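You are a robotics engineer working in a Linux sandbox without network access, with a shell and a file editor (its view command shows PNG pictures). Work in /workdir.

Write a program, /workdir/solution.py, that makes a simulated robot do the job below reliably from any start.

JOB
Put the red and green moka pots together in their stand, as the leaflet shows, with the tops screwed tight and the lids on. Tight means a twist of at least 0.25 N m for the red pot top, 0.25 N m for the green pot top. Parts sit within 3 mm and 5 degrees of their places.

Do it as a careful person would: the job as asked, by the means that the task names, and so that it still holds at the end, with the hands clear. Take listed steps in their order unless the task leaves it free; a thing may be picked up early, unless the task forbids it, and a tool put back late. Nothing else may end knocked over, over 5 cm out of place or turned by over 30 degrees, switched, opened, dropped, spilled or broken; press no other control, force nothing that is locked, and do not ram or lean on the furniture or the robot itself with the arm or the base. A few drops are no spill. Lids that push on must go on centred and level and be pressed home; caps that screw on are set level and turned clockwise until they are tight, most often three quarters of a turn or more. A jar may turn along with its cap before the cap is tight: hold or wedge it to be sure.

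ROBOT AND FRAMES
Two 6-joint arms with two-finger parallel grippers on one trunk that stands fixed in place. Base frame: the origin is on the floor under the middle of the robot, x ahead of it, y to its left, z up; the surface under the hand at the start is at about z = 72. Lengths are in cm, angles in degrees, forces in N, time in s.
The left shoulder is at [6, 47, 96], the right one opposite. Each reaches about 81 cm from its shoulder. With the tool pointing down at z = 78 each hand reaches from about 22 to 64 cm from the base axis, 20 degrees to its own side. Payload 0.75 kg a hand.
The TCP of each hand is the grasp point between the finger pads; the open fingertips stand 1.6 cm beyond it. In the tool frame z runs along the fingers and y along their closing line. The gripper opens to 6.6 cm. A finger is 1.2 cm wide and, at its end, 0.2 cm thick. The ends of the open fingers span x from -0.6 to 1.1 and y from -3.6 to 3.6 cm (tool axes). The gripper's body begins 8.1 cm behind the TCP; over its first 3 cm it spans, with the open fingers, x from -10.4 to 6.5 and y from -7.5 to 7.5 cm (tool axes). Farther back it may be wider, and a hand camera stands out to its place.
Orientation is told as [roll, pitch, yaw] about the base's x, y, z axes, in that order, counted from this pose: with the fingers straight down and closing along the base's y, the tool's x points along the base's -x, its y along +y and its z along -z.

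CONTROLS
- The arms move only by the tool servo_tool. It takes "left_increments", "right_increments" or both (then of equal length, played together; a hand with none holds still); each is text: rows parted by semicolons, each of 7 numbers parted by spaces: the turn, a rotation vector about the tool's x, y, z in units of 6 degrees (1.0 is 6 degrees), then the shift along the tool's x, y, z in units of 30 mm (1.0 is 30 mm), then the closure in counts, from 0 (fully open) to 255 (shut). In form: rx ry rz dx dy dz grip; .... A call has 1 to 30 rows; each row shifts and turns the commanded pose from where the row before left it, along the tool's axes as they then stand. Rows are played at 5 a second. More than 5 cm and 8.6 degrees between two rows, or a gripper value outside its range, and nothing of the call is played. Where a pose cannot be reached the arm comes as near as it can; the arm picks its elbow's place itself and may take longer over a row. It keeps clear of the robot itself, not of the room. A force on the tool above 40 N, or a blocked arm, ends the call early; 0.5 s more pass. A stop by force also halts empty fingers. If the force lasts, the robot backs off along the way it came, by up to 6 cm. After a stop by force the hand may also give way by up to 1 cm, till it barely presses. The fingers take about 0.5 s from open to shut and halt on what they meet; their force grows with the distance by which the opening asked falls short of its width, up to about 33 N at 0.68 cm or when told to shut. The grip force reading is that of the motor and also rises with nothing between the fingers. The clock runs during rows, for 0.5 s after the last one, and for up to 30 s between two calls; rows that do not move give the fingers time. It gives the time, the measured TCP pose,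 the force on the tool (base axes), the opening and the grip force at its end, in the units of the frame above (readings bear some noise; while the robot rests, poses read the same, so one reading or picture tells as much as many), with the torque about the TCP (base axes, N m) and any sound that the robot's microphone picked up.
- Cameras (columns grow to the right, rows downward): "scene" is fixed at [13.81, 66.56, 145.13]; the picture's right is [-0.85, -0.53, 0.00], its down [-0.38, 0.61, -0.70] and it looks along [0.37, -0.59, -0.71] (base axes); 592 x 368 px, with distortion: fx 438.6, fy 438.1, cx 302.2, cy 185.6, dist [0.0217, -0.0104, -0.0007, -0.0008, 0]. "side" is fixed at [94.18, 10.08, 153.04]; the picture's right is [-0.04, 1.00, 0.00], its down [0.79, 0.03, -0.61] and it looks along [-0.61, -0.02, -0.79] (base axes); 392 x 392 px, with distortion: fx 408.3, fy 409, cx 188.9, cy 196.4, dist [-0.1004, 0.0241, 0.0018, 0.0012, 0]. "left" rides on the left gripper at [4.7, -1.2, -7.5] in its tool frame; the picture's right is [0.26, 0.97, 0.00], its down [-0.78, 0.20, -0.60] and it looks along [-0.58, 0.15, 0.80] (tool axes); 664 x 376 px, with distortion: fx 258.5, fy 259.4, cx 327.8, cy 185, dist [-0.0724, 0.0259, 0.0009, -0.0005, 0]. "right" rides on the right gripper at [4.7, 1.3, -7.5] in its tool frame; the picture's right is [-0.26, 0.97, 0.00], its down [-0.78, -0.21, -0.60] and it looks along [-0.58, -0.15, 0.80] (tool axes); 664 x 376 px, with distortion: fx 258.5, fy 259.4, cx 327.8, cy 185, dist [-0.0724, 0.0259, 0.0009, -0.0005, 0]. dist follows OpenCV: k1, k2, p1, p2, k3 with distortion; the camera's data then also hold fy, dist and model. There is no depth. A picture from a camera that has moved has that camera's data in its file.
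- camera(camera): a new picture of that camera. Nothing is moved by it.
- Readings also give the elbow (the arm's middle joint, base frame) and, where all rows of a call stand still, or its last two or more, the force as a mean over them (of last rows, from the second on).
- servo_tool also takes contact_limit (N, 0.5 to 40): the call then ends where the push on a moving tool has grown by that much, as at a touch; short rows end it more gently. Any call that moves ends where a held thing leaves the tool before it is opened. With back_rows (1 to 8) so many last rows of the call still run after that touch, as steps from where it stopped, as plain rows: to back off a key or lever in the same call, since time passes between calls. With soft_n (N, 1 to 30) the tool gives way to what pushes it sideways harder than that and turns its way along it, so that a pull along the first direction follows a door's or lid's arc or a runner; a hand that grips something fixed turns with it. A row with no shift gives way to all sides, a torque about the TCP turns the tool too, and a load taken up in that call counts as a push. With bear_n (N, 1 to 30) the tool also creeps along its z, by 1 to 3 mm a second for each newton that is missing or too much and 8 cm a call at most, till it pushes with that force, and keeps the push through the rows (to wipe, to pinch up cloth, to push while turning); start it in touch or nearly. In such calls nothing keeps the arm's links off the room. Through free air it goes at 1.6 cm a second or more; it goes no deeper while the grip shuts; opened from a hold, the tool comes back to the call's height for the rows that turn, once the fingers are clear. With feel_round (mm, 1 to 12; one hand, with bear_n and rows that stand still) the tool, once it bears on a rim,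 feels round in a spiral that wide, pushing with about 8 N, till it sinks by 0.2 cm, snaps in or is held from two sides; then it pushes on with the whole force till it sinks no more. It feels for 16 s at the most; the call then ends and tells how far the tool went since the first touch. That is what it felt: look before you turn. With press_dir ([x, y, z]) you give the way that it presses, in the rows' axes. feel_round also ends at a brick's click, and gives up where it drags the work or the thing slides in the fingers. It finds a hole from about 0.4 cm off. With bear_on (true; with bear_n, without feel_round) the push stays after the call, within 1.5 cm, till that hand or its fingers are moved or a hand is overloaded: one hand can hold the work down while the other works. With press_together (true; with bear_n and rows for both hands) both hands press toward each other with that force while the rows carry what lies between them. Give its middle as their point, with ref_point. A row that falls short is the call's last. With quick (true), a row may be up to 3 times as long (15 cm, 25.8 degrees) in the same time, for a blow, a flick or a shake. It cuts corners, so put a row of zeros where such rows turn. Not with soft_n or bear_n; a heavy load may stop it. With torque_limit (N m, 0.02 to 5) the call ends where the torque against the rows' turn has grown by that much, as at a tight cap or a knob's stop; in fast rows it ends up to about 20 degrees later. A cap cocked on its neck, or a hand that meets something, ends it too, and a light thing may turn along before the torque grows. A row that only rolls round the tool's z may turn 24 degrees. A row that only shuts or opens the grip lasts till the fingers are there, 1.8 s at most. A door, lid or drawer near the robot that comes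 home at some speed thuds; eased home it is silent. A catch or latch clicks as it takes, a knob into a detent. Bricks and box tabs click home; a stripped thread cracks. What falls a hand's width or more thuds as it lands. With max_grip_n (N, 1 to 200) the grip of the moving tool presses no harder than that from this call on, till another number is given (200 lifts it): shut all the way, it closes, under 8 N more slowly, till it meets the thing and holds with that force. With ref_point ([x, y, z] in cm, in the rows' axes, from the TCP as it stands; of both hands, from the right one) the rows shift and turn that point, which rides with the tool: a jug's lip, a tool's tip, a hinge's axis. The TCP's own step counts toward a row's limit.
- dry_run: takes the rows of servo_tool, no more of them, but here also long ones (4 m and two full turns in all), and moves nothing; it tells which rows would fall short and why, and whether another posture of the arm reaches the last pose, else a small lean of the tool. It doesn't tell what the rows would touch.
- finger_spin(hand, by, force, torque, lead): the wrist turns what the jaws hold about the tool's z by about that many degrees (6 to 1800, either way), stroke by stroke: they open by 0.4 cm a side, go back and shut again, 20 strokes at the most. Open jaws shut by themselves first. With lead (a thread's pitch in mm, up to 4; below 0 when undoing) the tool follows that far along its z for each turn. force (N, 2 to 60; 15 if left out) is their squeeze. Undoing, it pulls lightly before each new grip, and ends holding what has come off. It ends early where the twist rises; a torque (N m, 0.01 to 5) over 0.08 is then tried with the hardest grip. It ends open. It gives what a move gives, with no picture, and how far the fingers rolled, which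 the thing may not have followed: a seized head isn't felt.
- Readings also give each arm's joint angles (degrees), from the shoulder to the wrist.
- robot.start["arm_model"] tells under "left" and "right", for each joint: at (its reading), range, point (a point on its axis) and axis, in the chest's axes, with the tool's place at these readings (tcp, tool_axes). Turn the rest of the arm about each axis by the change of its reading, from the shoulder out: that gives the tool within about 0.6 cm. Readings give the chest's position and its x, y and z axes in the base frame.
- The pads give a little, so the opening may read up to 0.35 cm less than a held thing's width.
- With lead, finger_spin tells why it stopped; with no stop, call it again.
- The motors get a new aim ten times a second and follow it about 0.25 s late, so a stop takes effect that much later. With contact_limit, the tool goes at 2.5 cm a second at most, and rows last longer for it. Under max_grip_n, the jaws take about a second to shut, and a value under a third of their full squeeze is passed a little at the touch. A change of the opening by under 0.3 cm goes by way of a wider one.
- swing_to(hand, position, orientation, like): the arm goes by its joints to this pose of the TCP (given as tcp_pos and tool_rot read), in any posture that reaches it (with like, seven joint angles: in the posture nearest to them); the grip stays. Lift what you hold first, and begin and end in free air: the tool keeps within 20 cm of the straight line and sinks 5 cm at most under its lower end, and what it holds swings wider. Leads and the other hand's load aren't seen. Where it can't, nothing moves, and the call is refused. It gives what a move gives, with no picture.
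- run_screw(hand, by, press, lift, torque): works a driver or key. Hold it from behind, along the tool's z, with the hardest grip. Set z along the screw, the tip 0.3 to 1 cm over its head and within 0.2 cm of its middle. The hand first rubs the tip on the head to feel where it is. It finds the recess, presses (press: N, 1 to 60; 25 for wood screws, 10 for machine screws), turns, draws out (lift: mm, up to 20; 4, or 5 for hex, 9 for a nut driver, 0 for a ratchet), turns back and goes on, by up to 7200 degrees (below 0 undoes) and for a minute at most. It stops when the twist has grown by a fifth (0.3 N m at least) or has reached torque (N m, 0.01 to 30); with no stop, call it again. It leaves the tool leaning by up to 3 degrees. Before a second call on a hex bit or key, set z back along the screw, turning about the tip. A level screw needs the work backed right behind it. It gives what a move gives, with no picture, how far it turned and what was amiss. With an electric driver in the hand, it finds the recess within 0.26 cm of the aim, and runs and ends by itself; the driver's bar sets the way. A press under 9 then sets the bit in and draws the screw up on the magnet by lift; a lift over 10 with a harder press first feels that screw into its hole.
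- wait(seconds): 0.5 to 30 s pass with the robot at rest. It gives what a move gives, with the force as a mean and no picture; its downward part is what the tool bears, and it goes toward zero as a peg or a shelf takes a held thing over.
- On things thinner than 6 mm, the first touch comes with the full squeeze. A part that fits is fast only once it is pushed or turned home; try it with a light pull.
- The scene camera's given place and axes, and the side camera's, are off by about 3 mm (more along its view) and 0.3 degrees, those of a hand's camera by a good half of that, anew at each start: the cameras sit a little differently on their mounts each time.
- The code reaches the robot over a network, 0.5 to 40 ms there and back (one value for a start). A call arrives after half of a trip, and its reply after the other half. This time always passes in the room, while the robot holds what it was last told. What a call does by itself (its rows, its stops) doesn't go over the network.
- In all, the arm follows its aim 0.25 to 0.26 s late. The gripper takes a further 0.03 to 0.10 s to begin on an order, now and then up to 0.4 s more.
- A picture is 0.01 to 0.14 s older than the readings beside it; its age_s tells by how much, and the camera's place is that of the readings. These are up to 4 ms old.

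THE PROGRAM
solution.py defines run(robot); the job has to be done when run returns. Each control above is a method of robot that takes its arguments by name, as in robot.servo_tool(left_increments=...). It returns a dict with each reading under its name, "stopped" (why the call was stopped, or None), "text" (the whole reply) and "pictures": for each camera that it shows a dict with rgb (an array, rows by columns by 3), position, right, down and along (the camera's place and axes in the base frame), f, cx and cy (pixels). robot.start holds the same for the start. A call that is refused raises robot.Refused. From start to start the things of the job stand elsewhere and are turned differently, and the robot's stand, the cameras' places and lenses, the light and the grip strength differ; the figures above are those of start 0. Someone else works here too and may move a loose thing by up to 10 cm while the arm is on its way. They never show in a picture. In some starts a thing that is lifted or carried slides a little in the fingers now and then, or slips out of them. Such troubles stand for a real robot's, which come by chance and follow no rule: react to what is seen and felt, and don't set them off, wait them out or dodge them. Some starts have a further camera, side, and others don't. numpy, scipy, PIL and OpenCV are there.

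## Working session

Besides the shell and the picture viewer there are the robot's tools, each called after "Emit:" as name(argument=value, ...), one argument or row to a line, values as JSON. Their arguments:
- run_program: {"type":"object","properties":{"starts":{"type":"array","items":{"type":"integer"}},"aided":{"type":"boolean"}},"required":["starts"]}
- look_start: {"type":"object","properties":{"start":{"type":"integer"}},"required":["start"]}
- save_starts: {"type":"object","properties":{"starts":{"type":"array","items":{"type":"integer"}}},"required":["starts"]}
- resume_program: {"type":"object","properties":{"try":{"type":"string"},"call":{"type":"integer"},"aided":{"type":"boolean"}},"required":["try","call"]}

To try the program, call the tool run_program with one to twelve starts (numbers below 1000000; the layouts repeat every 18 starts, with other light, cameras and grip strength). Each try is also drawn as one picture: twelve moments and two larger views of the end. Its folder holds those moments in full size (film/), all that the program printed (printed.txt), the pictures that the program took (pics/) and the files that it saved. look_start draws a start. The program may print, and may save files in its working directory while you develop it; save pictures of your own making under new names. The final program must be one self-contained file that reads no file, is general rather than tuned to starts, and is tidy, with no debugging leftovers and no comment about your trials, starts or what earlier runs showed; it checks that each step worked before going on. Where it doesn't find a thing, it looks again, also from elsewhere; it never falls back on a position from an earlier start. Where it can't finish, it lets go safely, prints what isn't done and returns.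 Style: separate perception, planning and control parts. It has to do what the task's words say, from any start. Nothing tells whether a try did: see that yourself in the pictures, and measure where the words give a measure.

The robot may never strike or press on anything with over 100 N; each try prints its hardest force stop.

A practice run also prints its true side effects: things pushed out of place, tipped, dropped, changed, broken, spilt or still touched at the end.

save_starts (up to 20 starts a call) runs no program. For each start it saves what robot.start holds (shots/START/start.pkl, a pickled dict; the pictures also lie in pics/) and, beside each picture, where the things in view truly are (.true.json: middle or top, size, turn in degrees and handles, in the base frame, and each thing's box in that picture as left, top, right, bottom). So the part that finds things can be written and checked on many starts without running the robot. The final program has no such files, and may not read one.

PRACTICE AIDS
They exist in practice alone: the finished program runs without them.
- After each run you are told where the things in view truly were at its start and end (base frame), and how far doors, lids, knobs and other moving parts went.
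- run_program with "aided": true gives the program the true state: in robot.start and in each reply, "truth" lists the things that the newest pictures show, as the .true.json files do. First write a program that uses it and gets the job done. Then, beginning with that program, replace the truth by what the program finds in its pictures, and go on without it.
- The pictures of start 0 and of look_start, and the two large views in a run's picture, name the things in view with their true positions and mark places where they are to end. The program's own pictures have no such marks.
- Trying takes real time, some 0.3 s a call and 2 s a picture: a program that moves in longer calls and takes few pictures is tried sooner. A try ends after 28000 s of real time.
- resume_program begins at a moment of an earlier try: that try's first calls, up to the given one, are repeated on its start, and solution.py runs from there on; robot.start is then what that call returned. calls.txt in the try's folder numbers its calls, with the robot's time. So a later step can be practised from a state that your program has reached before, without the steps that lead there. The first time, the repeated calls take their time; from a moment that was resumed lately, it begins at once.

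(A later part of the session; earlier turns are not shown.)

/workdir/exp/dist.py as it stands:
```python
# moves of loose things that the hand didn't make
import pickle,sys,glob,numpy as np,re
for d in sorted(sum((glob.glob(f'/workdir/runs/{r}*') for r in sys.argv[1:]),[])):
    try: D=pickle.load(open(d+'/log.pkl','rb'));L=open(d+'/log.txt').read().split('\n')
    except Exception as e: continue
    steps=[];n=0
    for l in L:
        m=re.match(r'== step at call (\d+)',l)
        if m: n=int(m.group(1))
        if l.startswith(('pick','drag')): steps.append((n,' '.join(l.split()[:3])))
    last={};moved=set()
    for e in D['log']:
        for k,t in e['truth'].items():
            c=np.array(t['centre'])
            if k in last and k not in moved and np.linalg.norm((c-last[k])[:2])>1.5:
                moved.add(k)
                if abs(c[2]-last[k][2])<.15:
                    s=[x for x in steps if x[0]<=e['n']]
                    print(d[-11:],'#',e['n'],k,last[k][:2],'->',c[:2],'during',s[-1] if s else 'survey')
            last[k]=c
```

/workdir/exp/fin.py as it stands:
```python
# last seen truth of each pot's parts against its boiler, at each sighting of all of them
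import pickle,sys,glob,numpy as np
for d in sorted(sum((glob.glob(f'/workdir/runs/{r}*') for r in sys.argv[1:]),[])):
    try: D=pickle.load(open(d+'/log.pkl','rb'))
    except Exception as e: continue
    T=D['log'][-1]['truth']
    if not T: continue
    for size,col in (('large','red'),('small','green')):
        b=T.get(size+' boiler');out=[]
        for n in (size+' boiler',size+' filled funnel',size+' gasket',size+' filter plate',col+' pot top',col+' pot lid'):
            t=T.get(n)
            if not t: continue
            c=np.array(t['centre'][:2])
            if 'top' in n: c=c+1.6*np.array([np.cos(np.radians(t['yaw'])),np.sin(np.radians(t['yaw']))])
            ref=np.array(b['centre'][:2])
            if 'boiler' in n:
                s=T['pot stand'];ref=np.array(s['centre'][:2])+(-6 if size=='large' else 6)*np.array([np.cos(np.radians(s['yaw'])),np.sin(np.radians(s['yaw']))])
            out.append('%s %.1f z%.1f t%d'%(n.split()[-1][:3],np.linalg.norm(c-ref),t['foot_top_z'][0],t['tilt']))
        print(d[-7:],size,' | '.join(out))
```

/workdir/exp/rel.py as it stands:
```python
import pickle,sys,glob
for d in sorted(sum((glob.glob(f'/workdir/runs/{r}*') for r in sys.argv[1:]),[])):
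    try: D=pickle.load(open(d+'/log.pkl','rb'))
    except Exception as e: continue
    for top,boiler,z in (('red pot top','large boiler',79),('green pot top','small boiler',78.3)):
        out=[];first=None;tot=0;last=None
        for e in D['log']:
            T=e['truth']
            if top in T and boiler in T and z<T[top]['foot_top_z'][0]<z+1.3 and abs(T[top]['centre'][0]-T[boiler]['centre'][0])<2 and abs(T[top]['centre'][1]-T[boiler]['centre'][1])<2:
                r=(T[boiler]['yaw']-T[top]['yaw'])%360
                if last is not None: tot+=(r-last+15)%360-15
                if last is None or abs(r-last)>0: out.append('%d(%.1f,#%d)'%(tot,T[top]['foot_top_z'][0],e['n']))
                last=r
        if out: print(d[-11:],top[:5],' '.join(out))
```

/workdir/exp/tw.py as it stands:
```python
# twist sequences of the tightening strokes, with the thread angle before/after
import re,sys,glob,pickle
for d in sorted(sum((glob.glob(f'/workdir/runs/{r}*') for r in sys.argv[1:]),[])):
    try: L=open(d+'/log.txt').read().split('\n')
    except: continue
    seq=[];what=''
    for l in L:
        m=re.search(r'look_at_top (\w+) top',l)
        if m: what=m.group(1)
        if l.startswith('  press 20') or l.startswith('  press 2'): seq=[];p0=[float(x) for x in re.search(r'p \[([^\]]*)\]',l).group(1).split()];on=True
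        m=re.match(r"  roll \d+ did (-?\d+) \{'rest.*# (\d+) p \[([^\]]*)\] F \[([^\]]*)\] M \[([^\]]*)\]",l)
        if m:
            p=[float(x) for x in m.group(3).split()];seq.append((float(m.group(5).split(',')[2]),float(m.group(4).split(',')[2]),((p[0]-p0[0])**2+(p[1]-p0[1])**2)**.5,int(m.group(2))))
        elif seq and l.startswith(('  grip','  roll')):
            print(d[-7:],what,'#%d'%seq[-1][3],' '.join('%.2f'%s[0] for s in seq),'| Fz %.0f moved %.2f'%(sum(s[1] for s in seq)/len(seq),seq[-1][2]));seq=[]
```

Emit:
run_program(
  starts=[90,91,92,93,94,95,96,97,98,99],
  aided=true,
)

```text
start 90: the program ran to its end; ended at 1074 s after 1019 calls; force stops 0; side effects: none; picture: runs/030_start90/film.png
truly, at the start (base frame, cm): pot stand middle [44.9, 9.1, 74.4], turned -90.0 degrees; large boiler middle [33.3, 22.7, 76.3], turned -90.0 degrees; large filled funnel middle [57.7, 32.8, 75.9], turned -165.0 degrees; large gasket middle [33.4, 4.5, 73.6], turned -90.0 degrees; large filter plate middle [55.8, 23.1, 74.5], turned -90.0 degrees; red pot lid middle [31.0, 32.5, 74.7], turned -89.0 degrees; small boiler middle [36.0, -4.4, 75.9], turned -176.0 degrees; small filled funnel middle [55.4, -13.8, 75.5], turned 5.0 degrees; small gasket middle [33.3, 13.5, 73.6], turned -90.0 degrees; small filter plate middle [55.9, -4.9, 74.5], turned -90.0 degrees; green pot lid middle [35.3, -14.2, 74.7], turned 120.0 degrees; red pot top middle [45.8, 30.1, 76.9], turned -180.0 degrees; green pot top middle [46.0, -11.9, 76.4], turned -180.0 degrees; moka parts board middle [44.4, 9.1, 73.4], turned -90.0 degrees; walnut divider middle [37.7, -32.5, 73.0], turned -90.0 degrees; walnut divider middle [55.0, -32.5, 73.0], turned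 -90.0 degrees
truly, at the end (base frame, cm): pot stand middle [42.0, 10.0, 74.4], turned -90.0 degrees; large boiler middle [42.1, 15.9, 77.8], turned -176.0 degrees; large filled funnel middle [42.1, 16.0, 78.3], turned 149.0 degrees; large gasket middle [42.1, 16.0, 81.0], turned -148.0 degrees; large filter plate middle [42.1, 16.0, 81.8], turned -130.0 degrees; red pot lid middle [42.0, 15.9, 87.9], turned -100.0 degrees; small boiler middle [42.0, 4.1, 77.4], turned 123.0 degrees; small filled funnel middle [42.0, 4.2, 77.9], turned -61.0 degrees; small gasket middle [42.0, 4.2, 80.2], turned 129.0 degrees; small filter plate middle [42.0, 4.2, 81.0], turned -175.0 degrees; green pot lid middle [42.0, 4.1, 86.1], turned 129.0 degrees; red pot top middle [41.9, 17.5, 83.3], turned -85.0 degrees; green pot top middle [41.8, 5.7, 82.0], turned -82.0 degrees; yellow bar cloth middle [35.4, 45.4, 74.1]; walnut divider middle [37.7, -32.5, 73.0], turned -90.0 degrees; red napkin middle [51.1, 44.2, 73.6]
Setback: the large boiler isn't where it was
Both pots are put together.
calls 1019 pics 91 t 1073.6 real 1081

start 91: the program ran to its end; ended at 1116 s after 1025 calls; force stops 0; side effects: none; picture: runs/030_start91/film.png
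truly, at the start (base frame, cm): pot stand middle [43.9, 7.4, 74.4], turned -89.0 degrees; large boiler middle [32.2, 20.9, 76.3], turned -89.0 degrees; large filled funnel middle [54.5, -15.8, 75.9], turned 42.0 degrees; large gasket middle [29.8, -1.4, 73.6], turned -141.0 degrees; large filter plate middle [54.7, 21.6, 74.5], turned -89.0 degrees; red pot lid middle [32.1, 30.2, 74.7], turned -89.0 degrees; small boiler middle [31.1, 13.6, 75.9], turned 177.0 degrees; small filled funnel middle [54.8, 12.6, 75.5], turned -89.0 degrees; small gasket middle [54.2, 6.1, 73.6], turned 34.0 degrees; small filter plate middle [55.1, -6.4, 74.5], turned -89.0 degrees; green pot lid middle [32.8, -15.8, 74.7], turned -89.0 degrees; red pot top middle [51.7, 32.7, 76.9], turned -6.0 degrees; green pot top middle [42.5, -9.5, 76.4], turned -22.0 degrees; moka parts board middle [43.4, 7.4, 73.4], turned -89.0 degrees; walnut divider middle [37.7, -32.5, 73.0], turned -90.0 degrees; yellow bar cloth middle [35.4, 45.4, 74.1]
truly, at the end (base frame, cm): pot stand middle [40.0, 8.1, 74.4], turned -89.0 degrees; large boiler middle [40.0, 14.1, 77.8], turned 102.0 degrees; large filled funnel middle [40.0, 14.2, 78.3], turned -116.0 degrees; large gasket middle [40.0, 14.1, 81.0], turned 17.0 degrees; large filter plate middle [39.9, 14.1, 81.8], turned 63.0 degrees; red pot lid middle [40.0, 14.1, 87.9], turned -101.0 degrees; small boiler middle [40.2, 2.1, 77.4], turned -115.0 degrees; small filled funnel middle [40.1, 2.1, 77.9], turned -29.0 degrees; small gasket middle [40.1, 2.1, 80.2], turned 110.0 degrees; small filter plate middle [40.0, 2.1, 81.0], turned 1.0 degrees; green pot lid middle [40.2, 2.2, 86.1], turned -84.0 degrees; red pot top middle [39.7, 15.7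, 83.3], turned -80.0 degrees; green pot top middle [40.0, 3.7, 82.0], turned -86.0 degrees; yellow bar cloth middle [35.4, 45.4, 74.1]; walnut divider middle [37.7, -32.5, 73.0], turned -90.0 degrees; red napkin middle [51.1, 44.2, 73.6]
Setback: the fingers missed the stand
Both pots are put together.
calls 1025 pics 91 t 1116.2 real 1123

start 92: the program ran to its end; ended at 1340 s after 1163 calls; force stops 0; side effects: none; picture: runs/030_start92/film.png
truly, at the start (base frame, cm): pot stand middle [43.0, -2.2, 74.4], turned 87.0 degrees; large boiler middle [32.6, 12.9, 76.3], turned -91.0 degrees; large filled funnel middle [57.3, -7.9, 75.9], turned 125.0 degrees; large gasket middle [36.6, 21.9, 73.6], turned -100.0 degrees; large filter plate middle [55.1, 13.0, 74.5], turned -91.0 degrees; red pot lid middle [41.7, 14.1, 74.7], turned -177.0 degrees; small boiler middle [31.1, -10.4, 75.9], turned -55.0 degrees; small filled funnel middle [51.7, 0.7, 75.5], turned -69.0 degrees; small gasket middle [30.4, 3.6, 73.6], turned 92.0 degrees; small filter plate middle [54.9, -15.0, 74.5], turned -91.0 degrees; green pot lid middle [30.4, -21.9, 74.7], turned -173.0 degrees; red pot top middle [56.2, 20.6, 76.9], turned 172.0 degrees; green pot top middle [50.5, -24.0, 76.4], turned -17.0 degrees; moka parts board middle [43.5, -0.9, 73.4], turned -91.0 degrees; yellow bar cloth middle [35.3, 35.5, 74.1]; walnut divider middle [37.7, -42.5, 73.0], turned -90.0 degrees
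truly, at the end (base frame, cm): pot stand middle [39.9, -0.3, 74.4], turned 84.0 degrees; large boiler middle [39.4, -6.4, 77.8], turned 74.0 degrees; large filled funnel middle [39.4, -6.4, 78.3], turned -52.0 degrees; large gasket middle [39.4, -6.4, 81.0], turned 45.0 degrees; large filter plate middle [39.3, -6.3, 81.8], turned 21.0 degrees; red pot lid middle [39.4, -6.4, 87.9], turned 167.0 degrees; small boiler middle [50.0, 9.4, 75.8], turned 13.0 degrees; small filled funnel middle [50.1, 8.9, 75.8], turned 13.0 degrees; small gasket middle [50.7, 6.7, 75.8], turned -167.0 degrees; small filter plate middle [50.8, 5.9, 75.7], turned 13.0 degrees; green pot lid middle [28.6, -28.9, 73.5], turned -108.0 degrees; red pot top middle [39.3, -7.9, 83.3], turned 85.0 degrees; green pot top middle [51.3, 5.0, 77.4], turned -164.0 degrees; walnut divider middle [37.7, -42.5, 73.0], turned -90.0 degrees; yellow bar cloth middle [35.3, 35.5, 74.1]; walnut divider middle [55.0, -42.5, 73.0], turned -90.0 degrees
Setback: the small boiler didn't go in
Setback: the large gasket didn't go in
Setback: the small lid didn't stay where it was put
Setback: the right arm was stopped: stopped in row 2 (right hand): the arm was blocked; the commanded pose is now the measured one
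Setback: the small lid isn't where it was
Stopped: the small lid can't be found
Not done: the small lid isn't in its place
calls 1163 pics 141 t 1340.2 real 1308

start 93: the program ran to its end; ended at 1232 s after 1165 calls; force stops 0; side effects: none; picture: runs/030_start93/film.png
truly, at the start (base frame, cm): pot stand middle [40.2, 12.5, 74.4], turned -89.0 degrees; large boiler middle [28.4, 26.0, 76.3], turned -89.0 degrees; large filled funnel middle [49.2, 8.0, 75.9], turned 37.0 degrees; large gasket middle [52.1, -8.7, 73.6], turned 132.0 degrees; large filter plate middle [50.9, 26.7, 74.5], turned -89.0 degrees; red pot lid middle [28.2, 35.3, 74.7], turned -89.0 degrees; small boiler middle [27.8, 4.9, 75.9], turned -59.0 degrees; small filled funnel middle [51.1, 17.7, 75.5], turned -89.0 degrees; small gasket middle [27.2, 13.4, 73.6], turned 28.0 degrees; small filter plate middle [51.5, -1.3, 74.5], turned -89.0 degrees; green pot lid middle [29.2, -10.7, 74.7], turned -89.0 degrees; red pot top middle [39.0, 32.2, 76.9], turned 0.0 degrees; green pot top middle [40.7, -5.9, 76.4], turned -116.0 degrees; moka parts board middle [39.7, 12.5, 73.4], turned -89.0 degrees; walnut divider middle [32.7, -27.5, 73.0], turned -90.0 degrees; walnut divider middle [50.0, -27.5, 73.0], turned -90.0 degrees
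truly, at the end (base frame, cm): pot stand middle [40.0, 12.7, 74.4], turned -90.0 degrees; large boiler middle [40.0, 18.8, 77.8], turned 84.0 degrees; large filled funnel middle [40.0, 18.8, 78.3], turned -155.0 degrees; large gasket middle [40.0, 18.8, 81.0], turned -27.0 degrees; large filter plate middle [40.0, 18.8, 81.8], turned 51.0 degrees; red pot lid middle [40.1, 18.8, 87.9], turned -101.0 degrees; small boiler middle [40.1, 6.8, 77.4], turned 148.0 degrees; small filled funnel middle [40.1, 6.8, 77.9], turned 82.0 degrees; small gasket middle [40.1, 6.8, 80.2], turned -140.0 degrees; small filter plate middle [40.1, 6.7, 81.0], turned 108.0 degrees; green pot lid middle [40.1, 6.8, 86.1], turned -70.0 degrees; red pot top middle [40.0, 20.3, 83.3], turned -87.0 degrees; green pot top middle [39.7, 8.3, 82.0], turned -77.0 degrees; yellow bar cloth middle [30.4, 50.4, 74.1]; red napkin middle [46.1, 49.2, 73.6]; walnut divider middle [32.7, -27.5, 73.0], turned -90.0 degrees
Both pots are put together.
calls 1165 pics 114 t 1231.8 real 1254

start 94: the program ran to its end; ended at 1153 s after 1103 calls; force stops 0; side effects: none; picture: runs/030_start94/film.png
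truly, at the start (base frame, cm): pot stand middle [40.5, 12.0, 74.4], turned -90.0 degrees; large boiler middle [26.4, 24.0, 76.3], turned 20.0 degrees; large filled funnel middle [51.5, 7.0, 75.9], turned -90.0 degrees; large gasket middle [29.8, 8.5, 73.6], turned -139.0 degrees; large filter plate middle [51.5, 26.0, 74.5], turned -90.0 degrees; red pot lid middle [26.9, 34.2, 74.7], turned 154.0 degrees; small boiler middle [54.6, -8.4, 75.9], turned 177.0 degrees; small filled funnel middle [51.5, 17.0, 75.5], turned -90.0 degrees; small gasket middle [29.0, 16.5, 73.6], turned -90.0 degrees; small filter plate middle [51.5, -2.0, 74.5], turned -90.0 degrees; green pot lid middle [26.0, -9.7, 74.7], turned 115.0 degrees; red pot top middle [40.4, 30.0, 76.9], turned -13.0 degrees; green pot top middle [37.8, -5.5, 76.4], turned -9.0 degrees; walnut divider middle [32.7, -27.5, 73.0], turned -90.0 degrees; walnut divider middle [50.0, -27.5, 73.0], turned -90.0 degrees; oak linen tray middle [54.2, -27.5, 73.8], turned -90.0 degrees
truly, at the end (base frame, cm): pot stand middle [40.3, 12.0, 74.4], turned -89.0 degrees; large boiler middle [40.3, 17.8, 77.8], turned -171.0 degrees; large filled funnel middle [40.4, 17.9, 78.3], turned 70.0 degrees; large gasket middle [40.4, 17.8, 81.0], turned 24.0 degrees; large filter plate middle [40.3, 17.8, 81.8], turned 49.0 degrees; red pot lid middle [40.4, 17.8, 87.9], turned 146.0 degrees; small boiler middle [40.4, 5.9, 77.4], turned 1.0 degrees; small filled funnel middle [40.4, 5.9, 77.9], turned 54.0 degrees; small gasket middle [40.4, 5.9, 80.2], turned 59.0 degrees; small filter plate middle [40.3, 5.9, 81.0], turned 77.0 degrees; green pot lid middle [40.4, 5.9, 86.1], turned 136.0 degrees; red pot top middle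 [40.3, 19.4, 83.3], turned -89.0 degrees; green pot top middle [40.3, 7.5, 82.0], turned -87.0 degrees; yellow bar cloth middle [30.4, 50.4, 74.1]; red napkin middle [46.1, 49.2, 73.6]; walnut divider middle [32.7, -27.5, 73.0], turned -90.0 degrees
Setback: the small top didn't go in
Setback: the small top isn't in the hand as it was
Both pots are put together.
calls 1103 pics 91 t 1153.1 real 1165

start 95: the program ran to its end; ended at 1173 s after 1089 calls; force stops 0; side effects: none; picture: runs/030_start95/film.png
truly, at the start (base frame, cm): pot stand middle [45.5, 7.0, 74.4], turned -90.0 degrees; large boiler middle [31.4, 20.1, 76.3], turned 159.0 degrees; large filled funnel middle [55.9, -16.6, 75.9], turned 112.0 degrees; large gasket middle [34.0, 2.5, 73.6], turned -90.0 degrees; large filter plate middle [56.5, 21.0, 74.5], turned -90.0 degrees; red pot lid middle [34.1, 32.3, 74.7], turned 124.0 degrees; small boiler middle [34.0, -6.7, 75.9], turned -90.0 degrees; small filled funnel middle [59.1, 13.6, 75.5], turned 97.0 degrees; small gasket middle [36.1, 9.9, 73.6], turned 104.0 degrees; small filter plate middle [56.5, -7.0, 74.5], turned -90.0 degrees; green pot lid middle [34.0, -16.0, 74.7], turned -90.0 degrees; red pot top middle [51.9, 30.2, 76.9], turned -45.0 degrees; green pot top middle [45.0, -11.7, 76.4], turned 77.0 degrees; walnut divider middle [37.7, -32.5, 73.0], turned -90.0 degrees; moka parts board middle [45.0, 7.0, 73.4], turned -90.0 degrees; walnut divider middle [55.0, -32.5, 73.0], turned -90.0 degrees
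truly, at the end (base frame, cm): pot stand middle [42.6, 9.7, 74.4], turned -94.0 degrees; large boiler middle [43.2, 15.6, 77.8], turned -32.0 degrees; large filled funnel middle [43.2, 15.6, 78.3], turned -61.0 degrees; large gasket middle [43.2, 15.7, 81.0], turned 42.0 degrees; large filter plate middle [43.2, 15.6, 81.8], turned 52.0 degrees; red pot lid middle [43.2, 15.6, 87.9], turned 110.0 degrees; small boiler middle [42.0, 3.7, 77.4], turned -22.0 degrees; small filled funnel middle [42.0, 3.7, 77.9], turned 132.0 degrees; small gasket middle [42.0, 3.7, 80.2], turned 101.0 degrees; small filter plate middle [42.0, 3.7, 81.0], turned -48.0 degrees; green pot lid middle [42.0, 3.7, 86.1], turned -87.0 degrees; red pot top middle [43.3, 17.2, 83.3], turned -93.0 degrees; green pot top middle [42.1, 5.3, 82.0], turned -94.0 degrees; yellow bar cloth middle [35.3, 45.5, 74.1]; walnut divider middle [37.7, -32.5, 73.0], turned -90.0 degrees; red napkin middle [51.1, 44.3, 73.6]
Setback: the small top isn't where it was
Both pots are put together.
calls 1089 pics 92 t 1173.3 real 1208

start 96: the program ran to its end; ended at 1241 s after 1165 calls; force stops 0; side effects: none; picture: runs/030_start96/film.png
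truly, at the start (base frame, cm): pot stand middle [43.2, 7.6, 74.4], turned -90.0 degrees; large boiler middle [31.7, 21.3, 76.3], turned -90.0 degrees; large filled funnel middle [45.8, -8.6, 75.9], turned 170.0 degrees; large gasket middle [28.3, 5.4, 73.6], turned 91.0 degrees; large filter plate middle [54.2, 21.6, 74.5], turned -90.0 degrees; red pot lid middle [29.9, 34.2, 74.7], turned 90.0 degrees; small boiler middle [28.0, -6.3, 75.9], turned -180.0 degrees; small filled funnel middle [57.6, 11.9, 75.5], turned -110.0 degrees; small gasket middle [53.6, 32.9, 73.6], turned 151.0 degrees; small filter plate middle [54.2, -6.4, 74.5], turned -90.0 degrees; green pot lid middle [56.2, -13.4, 74.7], turned 37.0 degrees; red pot top middle [44.3, 28.6, 76.9], turned 180.0 degrees; green pot top middle [45.9, -16.9, 76.4], turned 179.0 degrees; moka parts board middle [42.7, 7.6, 73.4], turned -90.0 degrees; walnut divider middle [37.7, -32.5, 73.0], turned -90.0 degrees; walnut divider middle [55.0, -32.5, 73.0], turned -90.0 degrees
truly, at the end (base frame, cm): pot stand middle [41.1, 5.3, 74.4], turned -90.0 degrees; large boiler middle [41.2, 11.4, 77.8], turned -109.0 degrees; large filled funnel middle [41.2, 11.4, 78.3], turned 165.0 degrees; large gasket middle [41.2, 11.3, 81.0], turned 83.0 degrees; large filter plate middle [41.2, 11.4, 81.8], turned -131.0 degrees; red pot lid middle [41.1, 11.3, 87.9], turned 74.0 degrees; small boiler middle [41.1, -0.6, 77.4], turned 75.0 degrees; small filled funnel middle [41.2, -0.6, 77.9], turned 120.0 degrees; small gasket middle [41.2, -0.6, 80.2], turned 76.0 degrees; small filter plate middle [41.3, -0.6, 81.0], turned 169.0 degrees; green pot lid middle [41.2, -0.6, 86.1], turned 57.0 degrees; red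 pot top middle [41.1, 12.9, 83.3], turned -86.0 degrees; green pot top middle [41.0, 1.0, 81.9], turned -86.0 degrees; yellow bar cloth middle [35.4, 45.4, 74.1]; walnut divider middle [37.7, -32.5, 73.0], turned -90.0 degrees; red napkin middle [51.1, 44.2, 73.6]
Both pots are put together.
calls 1165 pics 88 t 1241.2 real 1246

start 97: the program ran to its end; ended at 1200 s after 1119 calls; force stops 0; side effects: none; picture: runs/030_start97/film.png
truly, at the start (base frame, cm): pot stand middle [44.9, 7.1, 74.4], turned -90.0 degrees; large boiler middle [34.4, 17.2, 76.3], turned 174.0 degrees; large filled funnel middle [53.9, 8.4, 75.9], turned 114.0 degrees; large gasket middle [33.0, 7.9, 73.6], turned 109.0 degrees; large filter plate middle [55.9, 21.1, 74.5], turned -90.0 degrees; red pot lid middle [38.4, 28.6, 74.7], turned 139.0 degrees; small boiler middle [41.4, -9.2, 75.9], turned -177.0 degrees; small filled funnel middle [47.3, 21.7, 75.5], turned 16.0 degrees; small gasket middle [46.7, 30.7, 73.6], turned -179.0 degrees; small filter plate middle [55.9, -6.9, 74.5], turned -90.0 degrees; green pot lid middle [30.9, -12.4, 74.7], turned -108.0 degrees; red pot top middle [56.1, 30.0, 76.9], turned 108.0 degrees; green pot top middle [56.4, -15.4, 76.4], turned -71.0 degrees; walnut divider middle [37.7, -32.5, 73.0], turned -90.0 degrees; walnut divider middle [55.0, -32.5, 73.0], turned -90.0 degrees; moka parts board middle [44.4, 7.1, 73.4], turned -90.0 degrees
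truly, at the end (base frame, cm): pot stand middle [43.3, 9.5, 74.4], turned -91.0 degrees; large boiler middle [43.5, 15.5, 77.8], turned 157.0 degrees; large filled funnel middle [43.6, 15.5, 78.3], turned 95.0 degrees; large gasket middle [43.6, 15.5, 81.0], turned 74.0 degrees; red pot lid middle [43.5, 15.6, 87.9], turned 128.0 degrees; small boiler middle [43.4, 3.5, 77.4], turned 70.0 degrees; small filled funnel middle [43.4, 3.5, 77.9], turned 176.0 degrees; small filter plate middle [43.3, 3.5, 81.0], turned 139.0 degrees; green pot lid middle [43.4, 3.5, 86.1], turned -89.0 degrees; red pot top middle [43.5, 17.1, 83.3], turned -87.0 degrees; green pot top middle [43.3, 5.1, 81.9], turned -88.0 degrees; yellow bar cloth middle [35.4, 45.4, 74.1]; walnut divider middle [37.7, -32.5, 73.0], turned -90.0 degrees; red napkin middle [51.1, 44.2, 73.6]; walnut divider middle [55.0, -32.5, 73.0], turned -90.0 degrees; oak linen tray middle [59.2, -32.5, 73.8], turned -90.0 degrees
Both pots are put together.
calls 1119 pics 87 t 1199.5 real 1197

start 98: the program ran to its end; ended at 1376 s after 1311 calls; force stops 0; side effects: none; picture: runs/030_start98/film.png
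truly, at the start (base frame, cm): pot stand middle [46.1, 8.0, 74.4], turned -90.0 degrees; large boiler middle [36.1, 19.8, 76.3], turned -71.0 degrees; large filled funnel middle [57.2, 3.0, 75.9], turned -90.0 degrees; large gasket middle [34.7, 3.4, 73.6], turned -90.0 degrees; large filter plate middle [57.1, 22.0, 74.5], turned -90.0 degrees; red pot lid middle [34.9, 28.4, 74.7], turned 3.0 degrees; small boiler middle [31.1, -3.2, 75.9], turned -177.0 degrees; small filled funnel middle [55.1, 10.3, 75.5], turned 139.0 degrees; small gasket middle [36.6, -13.8, 73.6], turned 104.0 degrees; small filter plate middle [57.2, -6.0, 74.5], turned -90.0 degrees; green pot lid middle [58.7, -13.1, 74.7], turned -25.0 degrees; red pot top middle [45.2, 30.9, 76.9], turned 37.0 degrees; green pot top middle [47.3, -13.0, 76.4], turned -180.0 degrees; moka parts board middle [45.6, 8.0, 73.4], turned -90.0 degrees; walnut divider middle [37.7, -32.5, 73.0], turned -90.0 degrees; walnut divider middle [55.0, -32.5, 73.0], turned -90.0 degrees
truly, at the end (base frame, cm): pot stand middle [43.4, 10.5, 74.4], turned -88.0 degrees; large boiler middle [43.4, 16.5, 77.8], turned 84.0 degrees; large filled funnel middle [43.3, 16.5, 78.3], turned 68.0 degrees; large gasket middle [43.3, 16.4, 81.0], turned 47.0 degrees; large filter plate middle [43.3, 16.5, 81.8], turned 47.0 degrees; red pot lid middle [43.4, 16.5, 87.9], turned -5.0 degrees; small boiler middle [43.7, 4.5, 77.4], turned 38.0 degrees; small filled funnel middle [43.8, 4.5, 77.9], turned -41.0 degrees; small gasket middle [43.8, 4.6, 80.2], turned -40.0 degrees; small filter plate middle [43.7, 4.6, 81.0], turned 109.0 degrees; green pot lid middle [43.7, 4.5, 86.1], turned -4.0 degrees; red pot top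 middle [43.3, 18.1, 83.3], turned -88.0 degrees; green pot top middle [43.6, 6.1, 81.9], turned -83.0 degrees; yellow bar cloth middle [35.4, 45.4, 74.1]; walnut divider middle [37.7, -32.5, 73.0], turned -90.0 degrees; red napkin middle [51.1, 44.2, 73.6]
Setback: the fingers missed the stand
Both pots are put together.
calls 1311 pics 102 t 1376.0 real 1391

start 99: the program ran to its end; ended at 1130 s after 1100 calls; force stops 0; side effects: none; picture: runs/030_start99/film.png
truly, at the start (base frame, cm): pot stand middle [45.5, 12.0, 74.4], turned -90.0 degrees; large boiler middle [35.1, 25.0, 76.3], turned -173.0 degrees; large filled funnel middle [57.9, 12.2, 75.9], turned -94.0 degrees; large gasket middle [34.0, 7.5, 73.6], turned -90.0 degrees; large filter plate middle [56.5, 26.0, 74.5], turned -90.0 degrees; red pot lid middle [45.3, 32.0, 74.7], turned -35.0 degrees; small boiler middle [31.8, -2.2, 75.9], turned 20.0 degrees; small filled funnel middle [54.8, -11.6, 75.5], turned -174.0 degrees; small gasket middle [34.0, 16.5, 73.6], turned -90.0 degrees; small filter plate middle [56.5, -2.0, 74.5], turned -90.0 degrees; green pot lid middle [32.1, -10.6, 74.7], turned 180.0 degrees; red pot top middle [58.5, 35.6, 76.9], turned 87.0 degrees; green pot top middle [46.6, -9.0, 76.4], turned -180.0 degrees; walnut divider middle [37.7, -27.5, 73.0], turned -90.0 degrees; moka parts board middle [45.0, 12.0, 73.4], turned -90.0 degrees; walnut divider middle [55.0, -27.5, 73.0], turned -90.0 degrees
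truly, at the end (base frame, cm): pot stand middle [43.2, 10.3, 74.4], turned -90.0 degrees; large boiler middle [43.3, 16.3, 77.8], turned -175.0 degrees; large filled funnel middle [43.4, 16.3, 78.3], turned -104.0 degrees; large gasket middle [43.3, 16.3, 81.0], turned -125.0 degrees; large filter plate middle [43.3, 16.3, 81.8], turned -116.0 degrees; red pot lid middle [43.3, 16.3, 87.9], turned -54.0 degrees; small boiler middle [43.2, 4.4, 77.4], turned -58.0 degrees; small filled funnel middle [43.2, 4.5, 77.9], turned 139.0 degrees; small gasket middle [43.2, 4.4, 80.2], turned 134.0 degrees; small filter plate middle [43.1, 4.5, 81.0], turned 162.0 degrees; green pot lid middle [43.2, 4.4, 86.1], turned -164.0 degrees; red pot top middle [43.1, 17.9, 83.3], turned -84.0 degrees; green pot top middle [43.0, 6.0, 82.0], turned -82.0 degrees; yellow bar cloth middle [35.4, 50.4, 74.1]; red napkin middle [51.1, 49.2, 73.6]; walnut divider middle [37.7, -27.5, 73.0], turned -90.0 degrees
Setback: the small funnel isn't in the hand as it was
Setback: the large gasket didn't go in
Setback: the small top didn't go in
Both pots are put together.
calls 1100 pics 95 t 1129.6 real 1136
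```

```bash
cd /workdir; python3 exp/rel.py 030 | cut -c1-200 && python3 exp/fin.py 030 && python3 exp/dist.py 030 | grep -v walnut; python3 exp/tw.py 030 | cut -c1-200
```

```text
030_start90 red p 0(80.0,#548) 329(79.8,#591) 547(79.6,#630) 569(79.6,#683) 570(79.6,#721) 569(79.6,#785) 570(79.6,#825) 569(79.6,#913)
030_start90 green 0(79.2,#785) 286(79.0,#825) 554(78.8,#860) 573(78.8,#913)
030_start91 red p 0(80.0,#561) 329(79.8,#602) 548(79.6,#641) 571(79.6,#695) 570(79.6,#841) 571(79.6,#892)
030_start91 green 0(79.2,#757) 279(79.0,#802) 555(78.8,#841) 572(78.8,#892)
030_start92 red p 0(80.0,#561) 265(79.8,#610) 547(79.6,#647) 570(79.6,#699) 569(79.6,#1007)
030_start92 green 0(79.2,#797) 283(79.0,#836) 551(78.8,#872) 575(78.8,#928)
030_start93 red p 0(80.0,#590) 325(79.8,#632) 551(79.6,#673) 576(79.6,#733) 580(79.6,#786) 579(79.6,#824) 580(79.6,#1052) 579(79.6,#1104)
030_start93 green 0(79.2,#933) 325(79.0,#970) 541(78.8,#1005) 573(78.8,#1052)
030_start94 red p 0(80.0,#494) 329(79.8,#539) 547(79.6,#580) 573(79.6,#637) 574(79.6,#925) 573(79.6,#1058)
030_start94 green 0(79.2,#835) 207(79.1,#882) 531(78.8,#925) 569(78.8,#977) 570(78.8,#1012)
030_start95 red p 0(80.0,#564) 326(79.8,#607) 543(79.6,#647) 571(79.6,#706) 570(79.6,#1036)
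030_start95 green 0(79.2,#802) 305(79.0,#849) 554(78.8,#890) 575(78.8,#949)
030_start96 red p 0(80.0,#530) 324(79.8,#571) 542(79.6,#610) 571(79.6,#664) 570(79.6,#811) 571(79.6,#954) 570(79.6,#1008)
030_start96 green 0(79.2,#764) 330(79.0,#811) 544(78.8,#844) 574(78.8,#901) 578(78.7,#954) 581(78.7,#1008)
030_start97 red p 0(80.0,#552) 328(79.8,#595) 547(79.6,#634) 570(79.6,#690) 569(79.6,#730)
030_start97 green 0(79.2,#787) 315(79.0,#837) 547(78.8,#872) 577(78.8,#928) 580(78.7,#978) 579(78.7,#1013) 580(78.7,#1114)
030_start98 red p 0(80.0,#587) 329(79.8,#632) 551(79.6,#676) 574(79.6,#738) 578(79.6,#792) 577(79.6,#1109) 578(79.6,#1226)
030_start98 green 0(79.2,#954) 327(79.0,#1001) 535(78.8,#1044) 575(78.8,#1109) 579(78.7,#1161) 578(78.7,#1202)
030_start99 red p 0(80.0,#606) 329(79.8,#647) 536(79.6,#688) 571(79.6,#746)
030_start99 green 0(79.2,#871) 285(79.0,#918) 556(78.8,#951) 574(78.8,#1004)
start90 large boi 0.1 z74.7 t0 | fun 0.1 z75.7 t0 | gas 0.1 z80.6 t0 | pla 0.1 z81.2 t0 | top 0.1 z79.6 t0 | lid 0.1 z86.4 t0
start90 small boi 0.1 z74.7 t0 | fun 0.1 z75.7 t0 | gas 0.1 z79.8 t0 | pla 0.1 z80.4 t0 | top 0.0 z78.8 t0 | lid 0.0 z84.6 t0
start91 large boi 0.1 z74.7 t0 | fun 0.1 z75.7 t0 | gas 0.0 z80.6 t0 | pla 0.1 z81.2 t0 | top 0.0 z79.6 t0 | lid 0.0 z86.4 t0
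start91 small boi 0.1 z74.7 t0 | fun 0.1 z75.7 t0 | gas 0.1 z79.8 t0 | pla 0.2 z80.4 t0 | top 0.1 z78.8 t0 | lid 0.1 z84.6 t0
start92 large boi 0.2 z74.7 t0 | fun 0.0 z75.7 t0 | gas 0.0 z80.6 t0 | pla 0.1 z81.2 t0 | top 0.1 z79.6 t0 | lid 0.0 z86.4 t0
start92 small boi 10.2 z73.0 t90 | fun 0.5 z73.4 t90 | gas 2.8 z72.6 t90 | pla 3.6 z73.4 t90 | top 4.8 z72.6 t90 | lid 43.9 z69.7 t131
start93 large boi 0.1 z74.7 t0 | fun 0.0 z75.7 t0 | gas 0.0 z80.6 t0 | pla 0.0 z81.2 t0 | top 0.1 z79.6 t0 | lid 0.1 z86.4 t0
start93 small boi 0.1 z74.7 t0 | fun 0.0 z75.7 t0 | gas 0.0 z79.8 t0 | pla 0.1 z80.4 t0 | top 0.1 z78.8 t0 | lid 0.0 z84.6 t0
start94 large boi 0.2 z74.7 t0 | fun 0.1 z75.7 t0 | gas 0.1 z80.6 t0 | pla 0.0 z81.2 t0 | top 0.0 z79.6 t0 | lid 0.1 z86.4 t0
start94 small boi 0.1 z74.7 t0 | fun 0.0 z75.7 t0 | gas 0.0 z79.8 t0 | pla 0.1 z80.4 t0 | top 0.0 z78.8 t0 | lid 0.0 z84.6 t0
start95 large boi 0.2 z74.7 t0 | fun 0.0 z75.7 t0 | gas 0.1 z80.6 t0 | pla 0.0 z81.2 t0 | top 0.0 z79.6 t0 | lid 0.0 z86.4 t0
start95 small boi 0.2 z74.7 t0 | fun 0.0 z75.7 t0 | gas 0.0 z79.8 t0 | pla 0.0 z80.4 t0 | top 0.0 z78.8 t0 | lid 0.0 z84.6 t0
start96 large boi 0.1 z74.7 t0 | fun 0.0 z75.7 t0 | gas 0.1 z80.6 t0 | pla 0.0 z81.2 t0 | top 0.1 z79.6 t0 | lid 0.1 z86.4 t0
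start96 small boi 0.1 z74.7 t0 | fun 0.1 z75.7 t0 | gas 0.1 z79.8 t0 | pla 0.2 z80.4 t0 | top 0.0 z78.7 t0 | lid 0.1 z84.5 t0
start97 large boi 0.1 z74.7 t0 | fun 0.1 z75.7 t0 | gas 0.1 z80.6 t0 | pla 0.1 z81.2 t0 | top 0.1 z79.6 t0 | lid 0.1 z86.4 t0
start97 small boi 0.2 z74.7 t0 | fun 0.0 z75.7 t0 | gas 0.1 z79.8 t0 | pla 0.1 z80.4 t0 | top 0.0 z78.7 t0 | lid 0.0 z84.5 t0
start98 large boi 0.2 z74.7 t0 | fun 0.1 z75.7 t0 | gas 0.1 z80.6 t0 | pla 0.1 z81.2 t0 | top 0.0 z79.6 t0 | lid 0.0 z86.4 t0
start98 small boi 0.1 z74.7 t0 | fun 0.1 z75.7 t0 | gas 0.1 z79.8 t0 | pla 0.1 z80.4 t0 | top 0.1 z78.7 t0 | lid 0.0 z84.6 t0
start99 large boi 0.1 z74.7 t0 | fun 0.1 z75.7 t0 | gas 0.0 z80.6 t0 | pla 0.0 z81.2 t0 | top 0.0 z79.6 t0 | lid 0.0 z86.4 t0
start99 small boi 0.1 z74.7 t0 | fun 0.1 z75.7 t0 | gas 0.0 z79.8 t0 | pla 0.1 z80.4 t0 | top 0.0 z78.8 t0 | lid 0.0 z84.6 t0
030_start90 # 70 pot stand [44.9  9.1] -> [41.6  9.3] during (70, 'pick large boiler')
030_start90 # 72 large boiler [33.3 22.7] -> [38.4 26. ] during (70, 'pick large boiler')
030_start91 # 65 pot stand [43.9  7.4] -> [45. 11.] during (46, 'drag [-4. 0.')
030_start92 # 66 pot stand [43.  -2.2] -> [39.5 -0.4] during (66, 'pick large boiler')
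030_start95 # 68 pot stand [45.5  7. ] -> [43.6 10.1] during (68, 'pick large boiler')
030_start96 # 67 pot stand [43.2  7.6] -> [40.4  5.3] during (67, 'pick large boiler')
030_start97 # 69 pot stand [44.9  7.1] -> [42.6  8.9] during (69, 'pick large boiler')
030_start98 # 65 pot stand [46.1  8. ] -> [46.9 12.1] during (46, 'drag [-2. 3.')
030_start99 # 68 pot stand [45.5 12. ] -> [42.8  9.6] during (68, 'pick large boiler')
start90 large #662 0.37 0.42 0.37 0.45 0.48 0.43 0.42 | Fz 21 moved 0.33
start90 small #896 0.26 0.32 0.28 0.35 0.41 0.43 0.37 0.45 0.58 | Fz 23 moved 0.23
start91 large #674 0.35 0.40 0.50 0.53 0.57 0.57 0.48 | Fz 22 moved 0.34
start91 small #873 0.27 0.29 0.31 0.31 0.53 0.38 0.41 | Fz 27 moved 0.40
start92 large #678 0.19 0.25 0.31 0.34 0.44 0.44 0.52 | Fz 28 moved 0.45
start92 small #909 0.16 0.25 0.23 0.32 0.38 0.32 0.31 0.34 0.37 0.38 0.34 0.48 0.46 | Fz 26 moved 0.47
start93 large #714 0.04 0.18 0.19 0.38 0.18 0.46 0.36 0.35 0.29 0.42 0.30 0.29 0.32 | Fz 24 moved 0.44
start93 large #764 0.46 0.35 0.52 0.40 0.51 0.42 0.53 | Fz 24 moved 0.56
start93 small #1033 0.17 0.11 0.18 0.25 0.41 0.45 0.48 | Fz 24 moved 0.26
start94 large #616 0.34 0.34 0.47 0.57 0.33 0.47 0.45 0.51 | Fz 27 moved 0.39
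start94 small #958 0.26 0.35 0.40 0.35 0.39 0.34 0.39 0.48 0.42 | Fz 23 moved 0.47
start95 large #685 0.17 0.31 0.35 0.39 0.24 0.34 0.51 0.40 0.58 | Fz 21 moved 0.31
start95 small #930 0.12 0.28 0.35 0.35 0.37 0.29 0.33 0.34 0.37 0.53 0.50 | Fz 24 moved 0.31
start96 large #643 0.29 0.40 0.41 0.47 0.56 0.47 0.41 | Fz 23 moved 0.38
start96 small #885 0.16 0.15 0.32 0.36 0.41 0.26 0.30 0.37 0.41 0.40 0.35 0.48 0.36 | Fz 26 moved 0.47
start96 small #937 0.13 0.47 0.38 0.28 0.26 0.47 0.34 0.29 0.41 0.33 0.25 0.29 0.34 | Fz 22 moved 0.45
start96 small #989 0.38 0.41 0.38 0.41 0.34 0.49 0.40 | Fz 26 moved 0.32
start97 large #669 0.17 0.22 0.31 0.43 0.54 0.49 0.54 | Fz 20 moved 0.36
start97 small #911 0.26 0.31 0.41 0.38 0.31 0.28 0.44 0.36 0.36 0.38 0.31 0.37 0.27 | Fz 26 moved 0.73
start97 small #959 0.47 0.40 0.30 0.41 0.41 0.35 0.40 | Fz 25 moved 0.33
start98 large #719 0.15 0.30 0.36 0.51 0.26 0.34 0.40 0.28 0.25 0.37 0.29 0.17 0.27 | Fz 22 moved 0.34
start98 large #769 0.32 0.53 0.29 0.43 0.56 0.37 0.77 | Fz 25 moved 0.56
start98 small #1092 -0.02 0.09 0.12 0.11 0.19 0.30 0.31 0.32 0.44 0.31 0.27 0.53 0.44 | Fz 25 moved 0.26
start98 small #1138 0.47 0.47 0.46 0.25 0.56 0.44 0.38 | Fz 24 moved 0.23
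start99 large #725 0.38 0.36 0.40 0.44 0.43 0.48 0.46 | Fz 25 moved 0.30
start99 small #986 0.26 0.32 0.22 0.32 0.35 0.32 0.43 0.38 0.45 0.57 | Fz 23 moved 0.30
```

```bash
cd /workdir && grep -n "pick small lid" runs/030_start92/log.txt | head -2; awk '/pick small lid/{f=1} f' runs/030_start92/log.txt | head -50 | cut -c1-260
```

```text
327:pick small lid right lean 24 yaw 45->56 cost 2.7 spot None
328:  [83 #1010] step/pick small lid [ 31.35 -21.61  73.12] d [0.08 0.06 0.04] tilt [0.3 0.4] sup 0.84 seen 1.00  | true [ 30.5 -21.9  73.2] off [ 0.85  0.29 -0.08] t0 y-173.0
pick small lid right lean 24 yaw 45->56 cost 2.7 spot None
  [83 #1010] step/pick small lid [ 31.35 -21.61  73.12] d [0.08 0.06 0.04] tilt [0.3 0.4] sup 0.84 seen 1.00  | true [ 30.5 -21.9  73.2] off [ 0.85  0.29 -0.08] t0 y-173.0
  settle True 0 [-0.05 -0.1  -2.3 ] [-0.27  0.14 -0.2 ]
  sink left 0.01 8 [-0.1   0.04] p [ 31.21 -21.88  76.68] F [1.4, 0.6, 3.4] M [-0.16, 0.26, -0.04] w 3.04 0.1
  grip (0.0, 20) p [ 31.18 -21.91  76.57] F [0.7, -0.8, 4.3] M [-0.23, 0.24, 0.07] w 1.5 17.9 
  [84 #1021] measure_hold/measure_hold small lid [ 31.37 -21.53  73.23] d [0.02 0.08 0.11] tilt [-0.  -0.1] sup 0.78 seen 0.68  | true [ 30.5 -21.8  73.2] off [0.87 0.27 0.03] t1 y-173.0
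    grasp [0.99 0.14 3.22] [-23.2  -0.2]
  rise 4 [1.56 0.56 1.46] 
== step at call 1025 t 1092 real 1112
  [85 #1027] measure_hold/measure_hold small lid [36.14 11.8  87.22] d [-0.03 -0.01 -0.05] tilt [-2.4 -6.2] sup 0.76 seen 0.67  | true [35.4 11.3 86.9] off [0.74 0.5  0.32] t5 y-159.0
    grasp [1.04 0.16 3.26] [-21.9   0.2]
  [85 #1027] line_up/measure_base small top [41.39  6.18 78.75] d [ 0.04 -0.06  0.04] tilt [-0.1  0.1] sup 0.83 seen 1.00  | true [40.7  5.8 78.8] off [ 0.73  0.38 -0.05] t0 y88.0
  settle False 10 [ 3.5  -4.96  7.41] [ -1.88 -10.91  -2.48]
  sink left -6.81 0 [ 3.5  -4.96] p [38.52 10.72 80.29] F [3.8, 17.4, 15.4] M [-0.65, -0.53, -0.1] w 1.46 18.0
  press 8.0 0 p [38.52 10.72 80.29] F [3.8, 17.4, 15.4] M [-0.65, -0.53, -0.1] w 1.46 18.0 tilt 20.8
  grip (3.1,) p [ 18.94   2.8  115.48] F [1.2, 0.1, -4.5] M [-0.11, 0.01, 0.02] w 3.09 0.0 
  rise 4 [ -3.41 -13.73   4.4 ] 
  [87 #1047] put_in_place/let_go small lid [37.88 11.15 84.37] d [0. 0. 0.] tilt [10.9 -1.6] sup 0.00 seen 0.00 NONE | true [ 28.6 -28.9  69.7] off [ 9.28 40.05 14.67] t131 y-108.0
!! SETBACK 1 the small lid didn't stay where it was put | lost small lid
!! SETBACK 2 the right arm was stopped: stopped in row 2 (right hand): the arm was blocked; the commanded pose is now the measured one | lost None
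== step at call 1069 t 1168 real 1176
pick small lid left lean 0 yaw -48->-49 cost 0.0 spot None
  [96 #1072] step/pick small lid [37.1  10.3  84.74] d [-0.78 -0.85  0.38] tilt [18.4  3.5] sup 0.39 seen 0.83 NONE | true [ 28.6 -28.9  69.7] off [ 8.5  39.2  15.04] t131 y-108.0
!! SETBACK 3 the small lid isn't where it was | lost small lid
```

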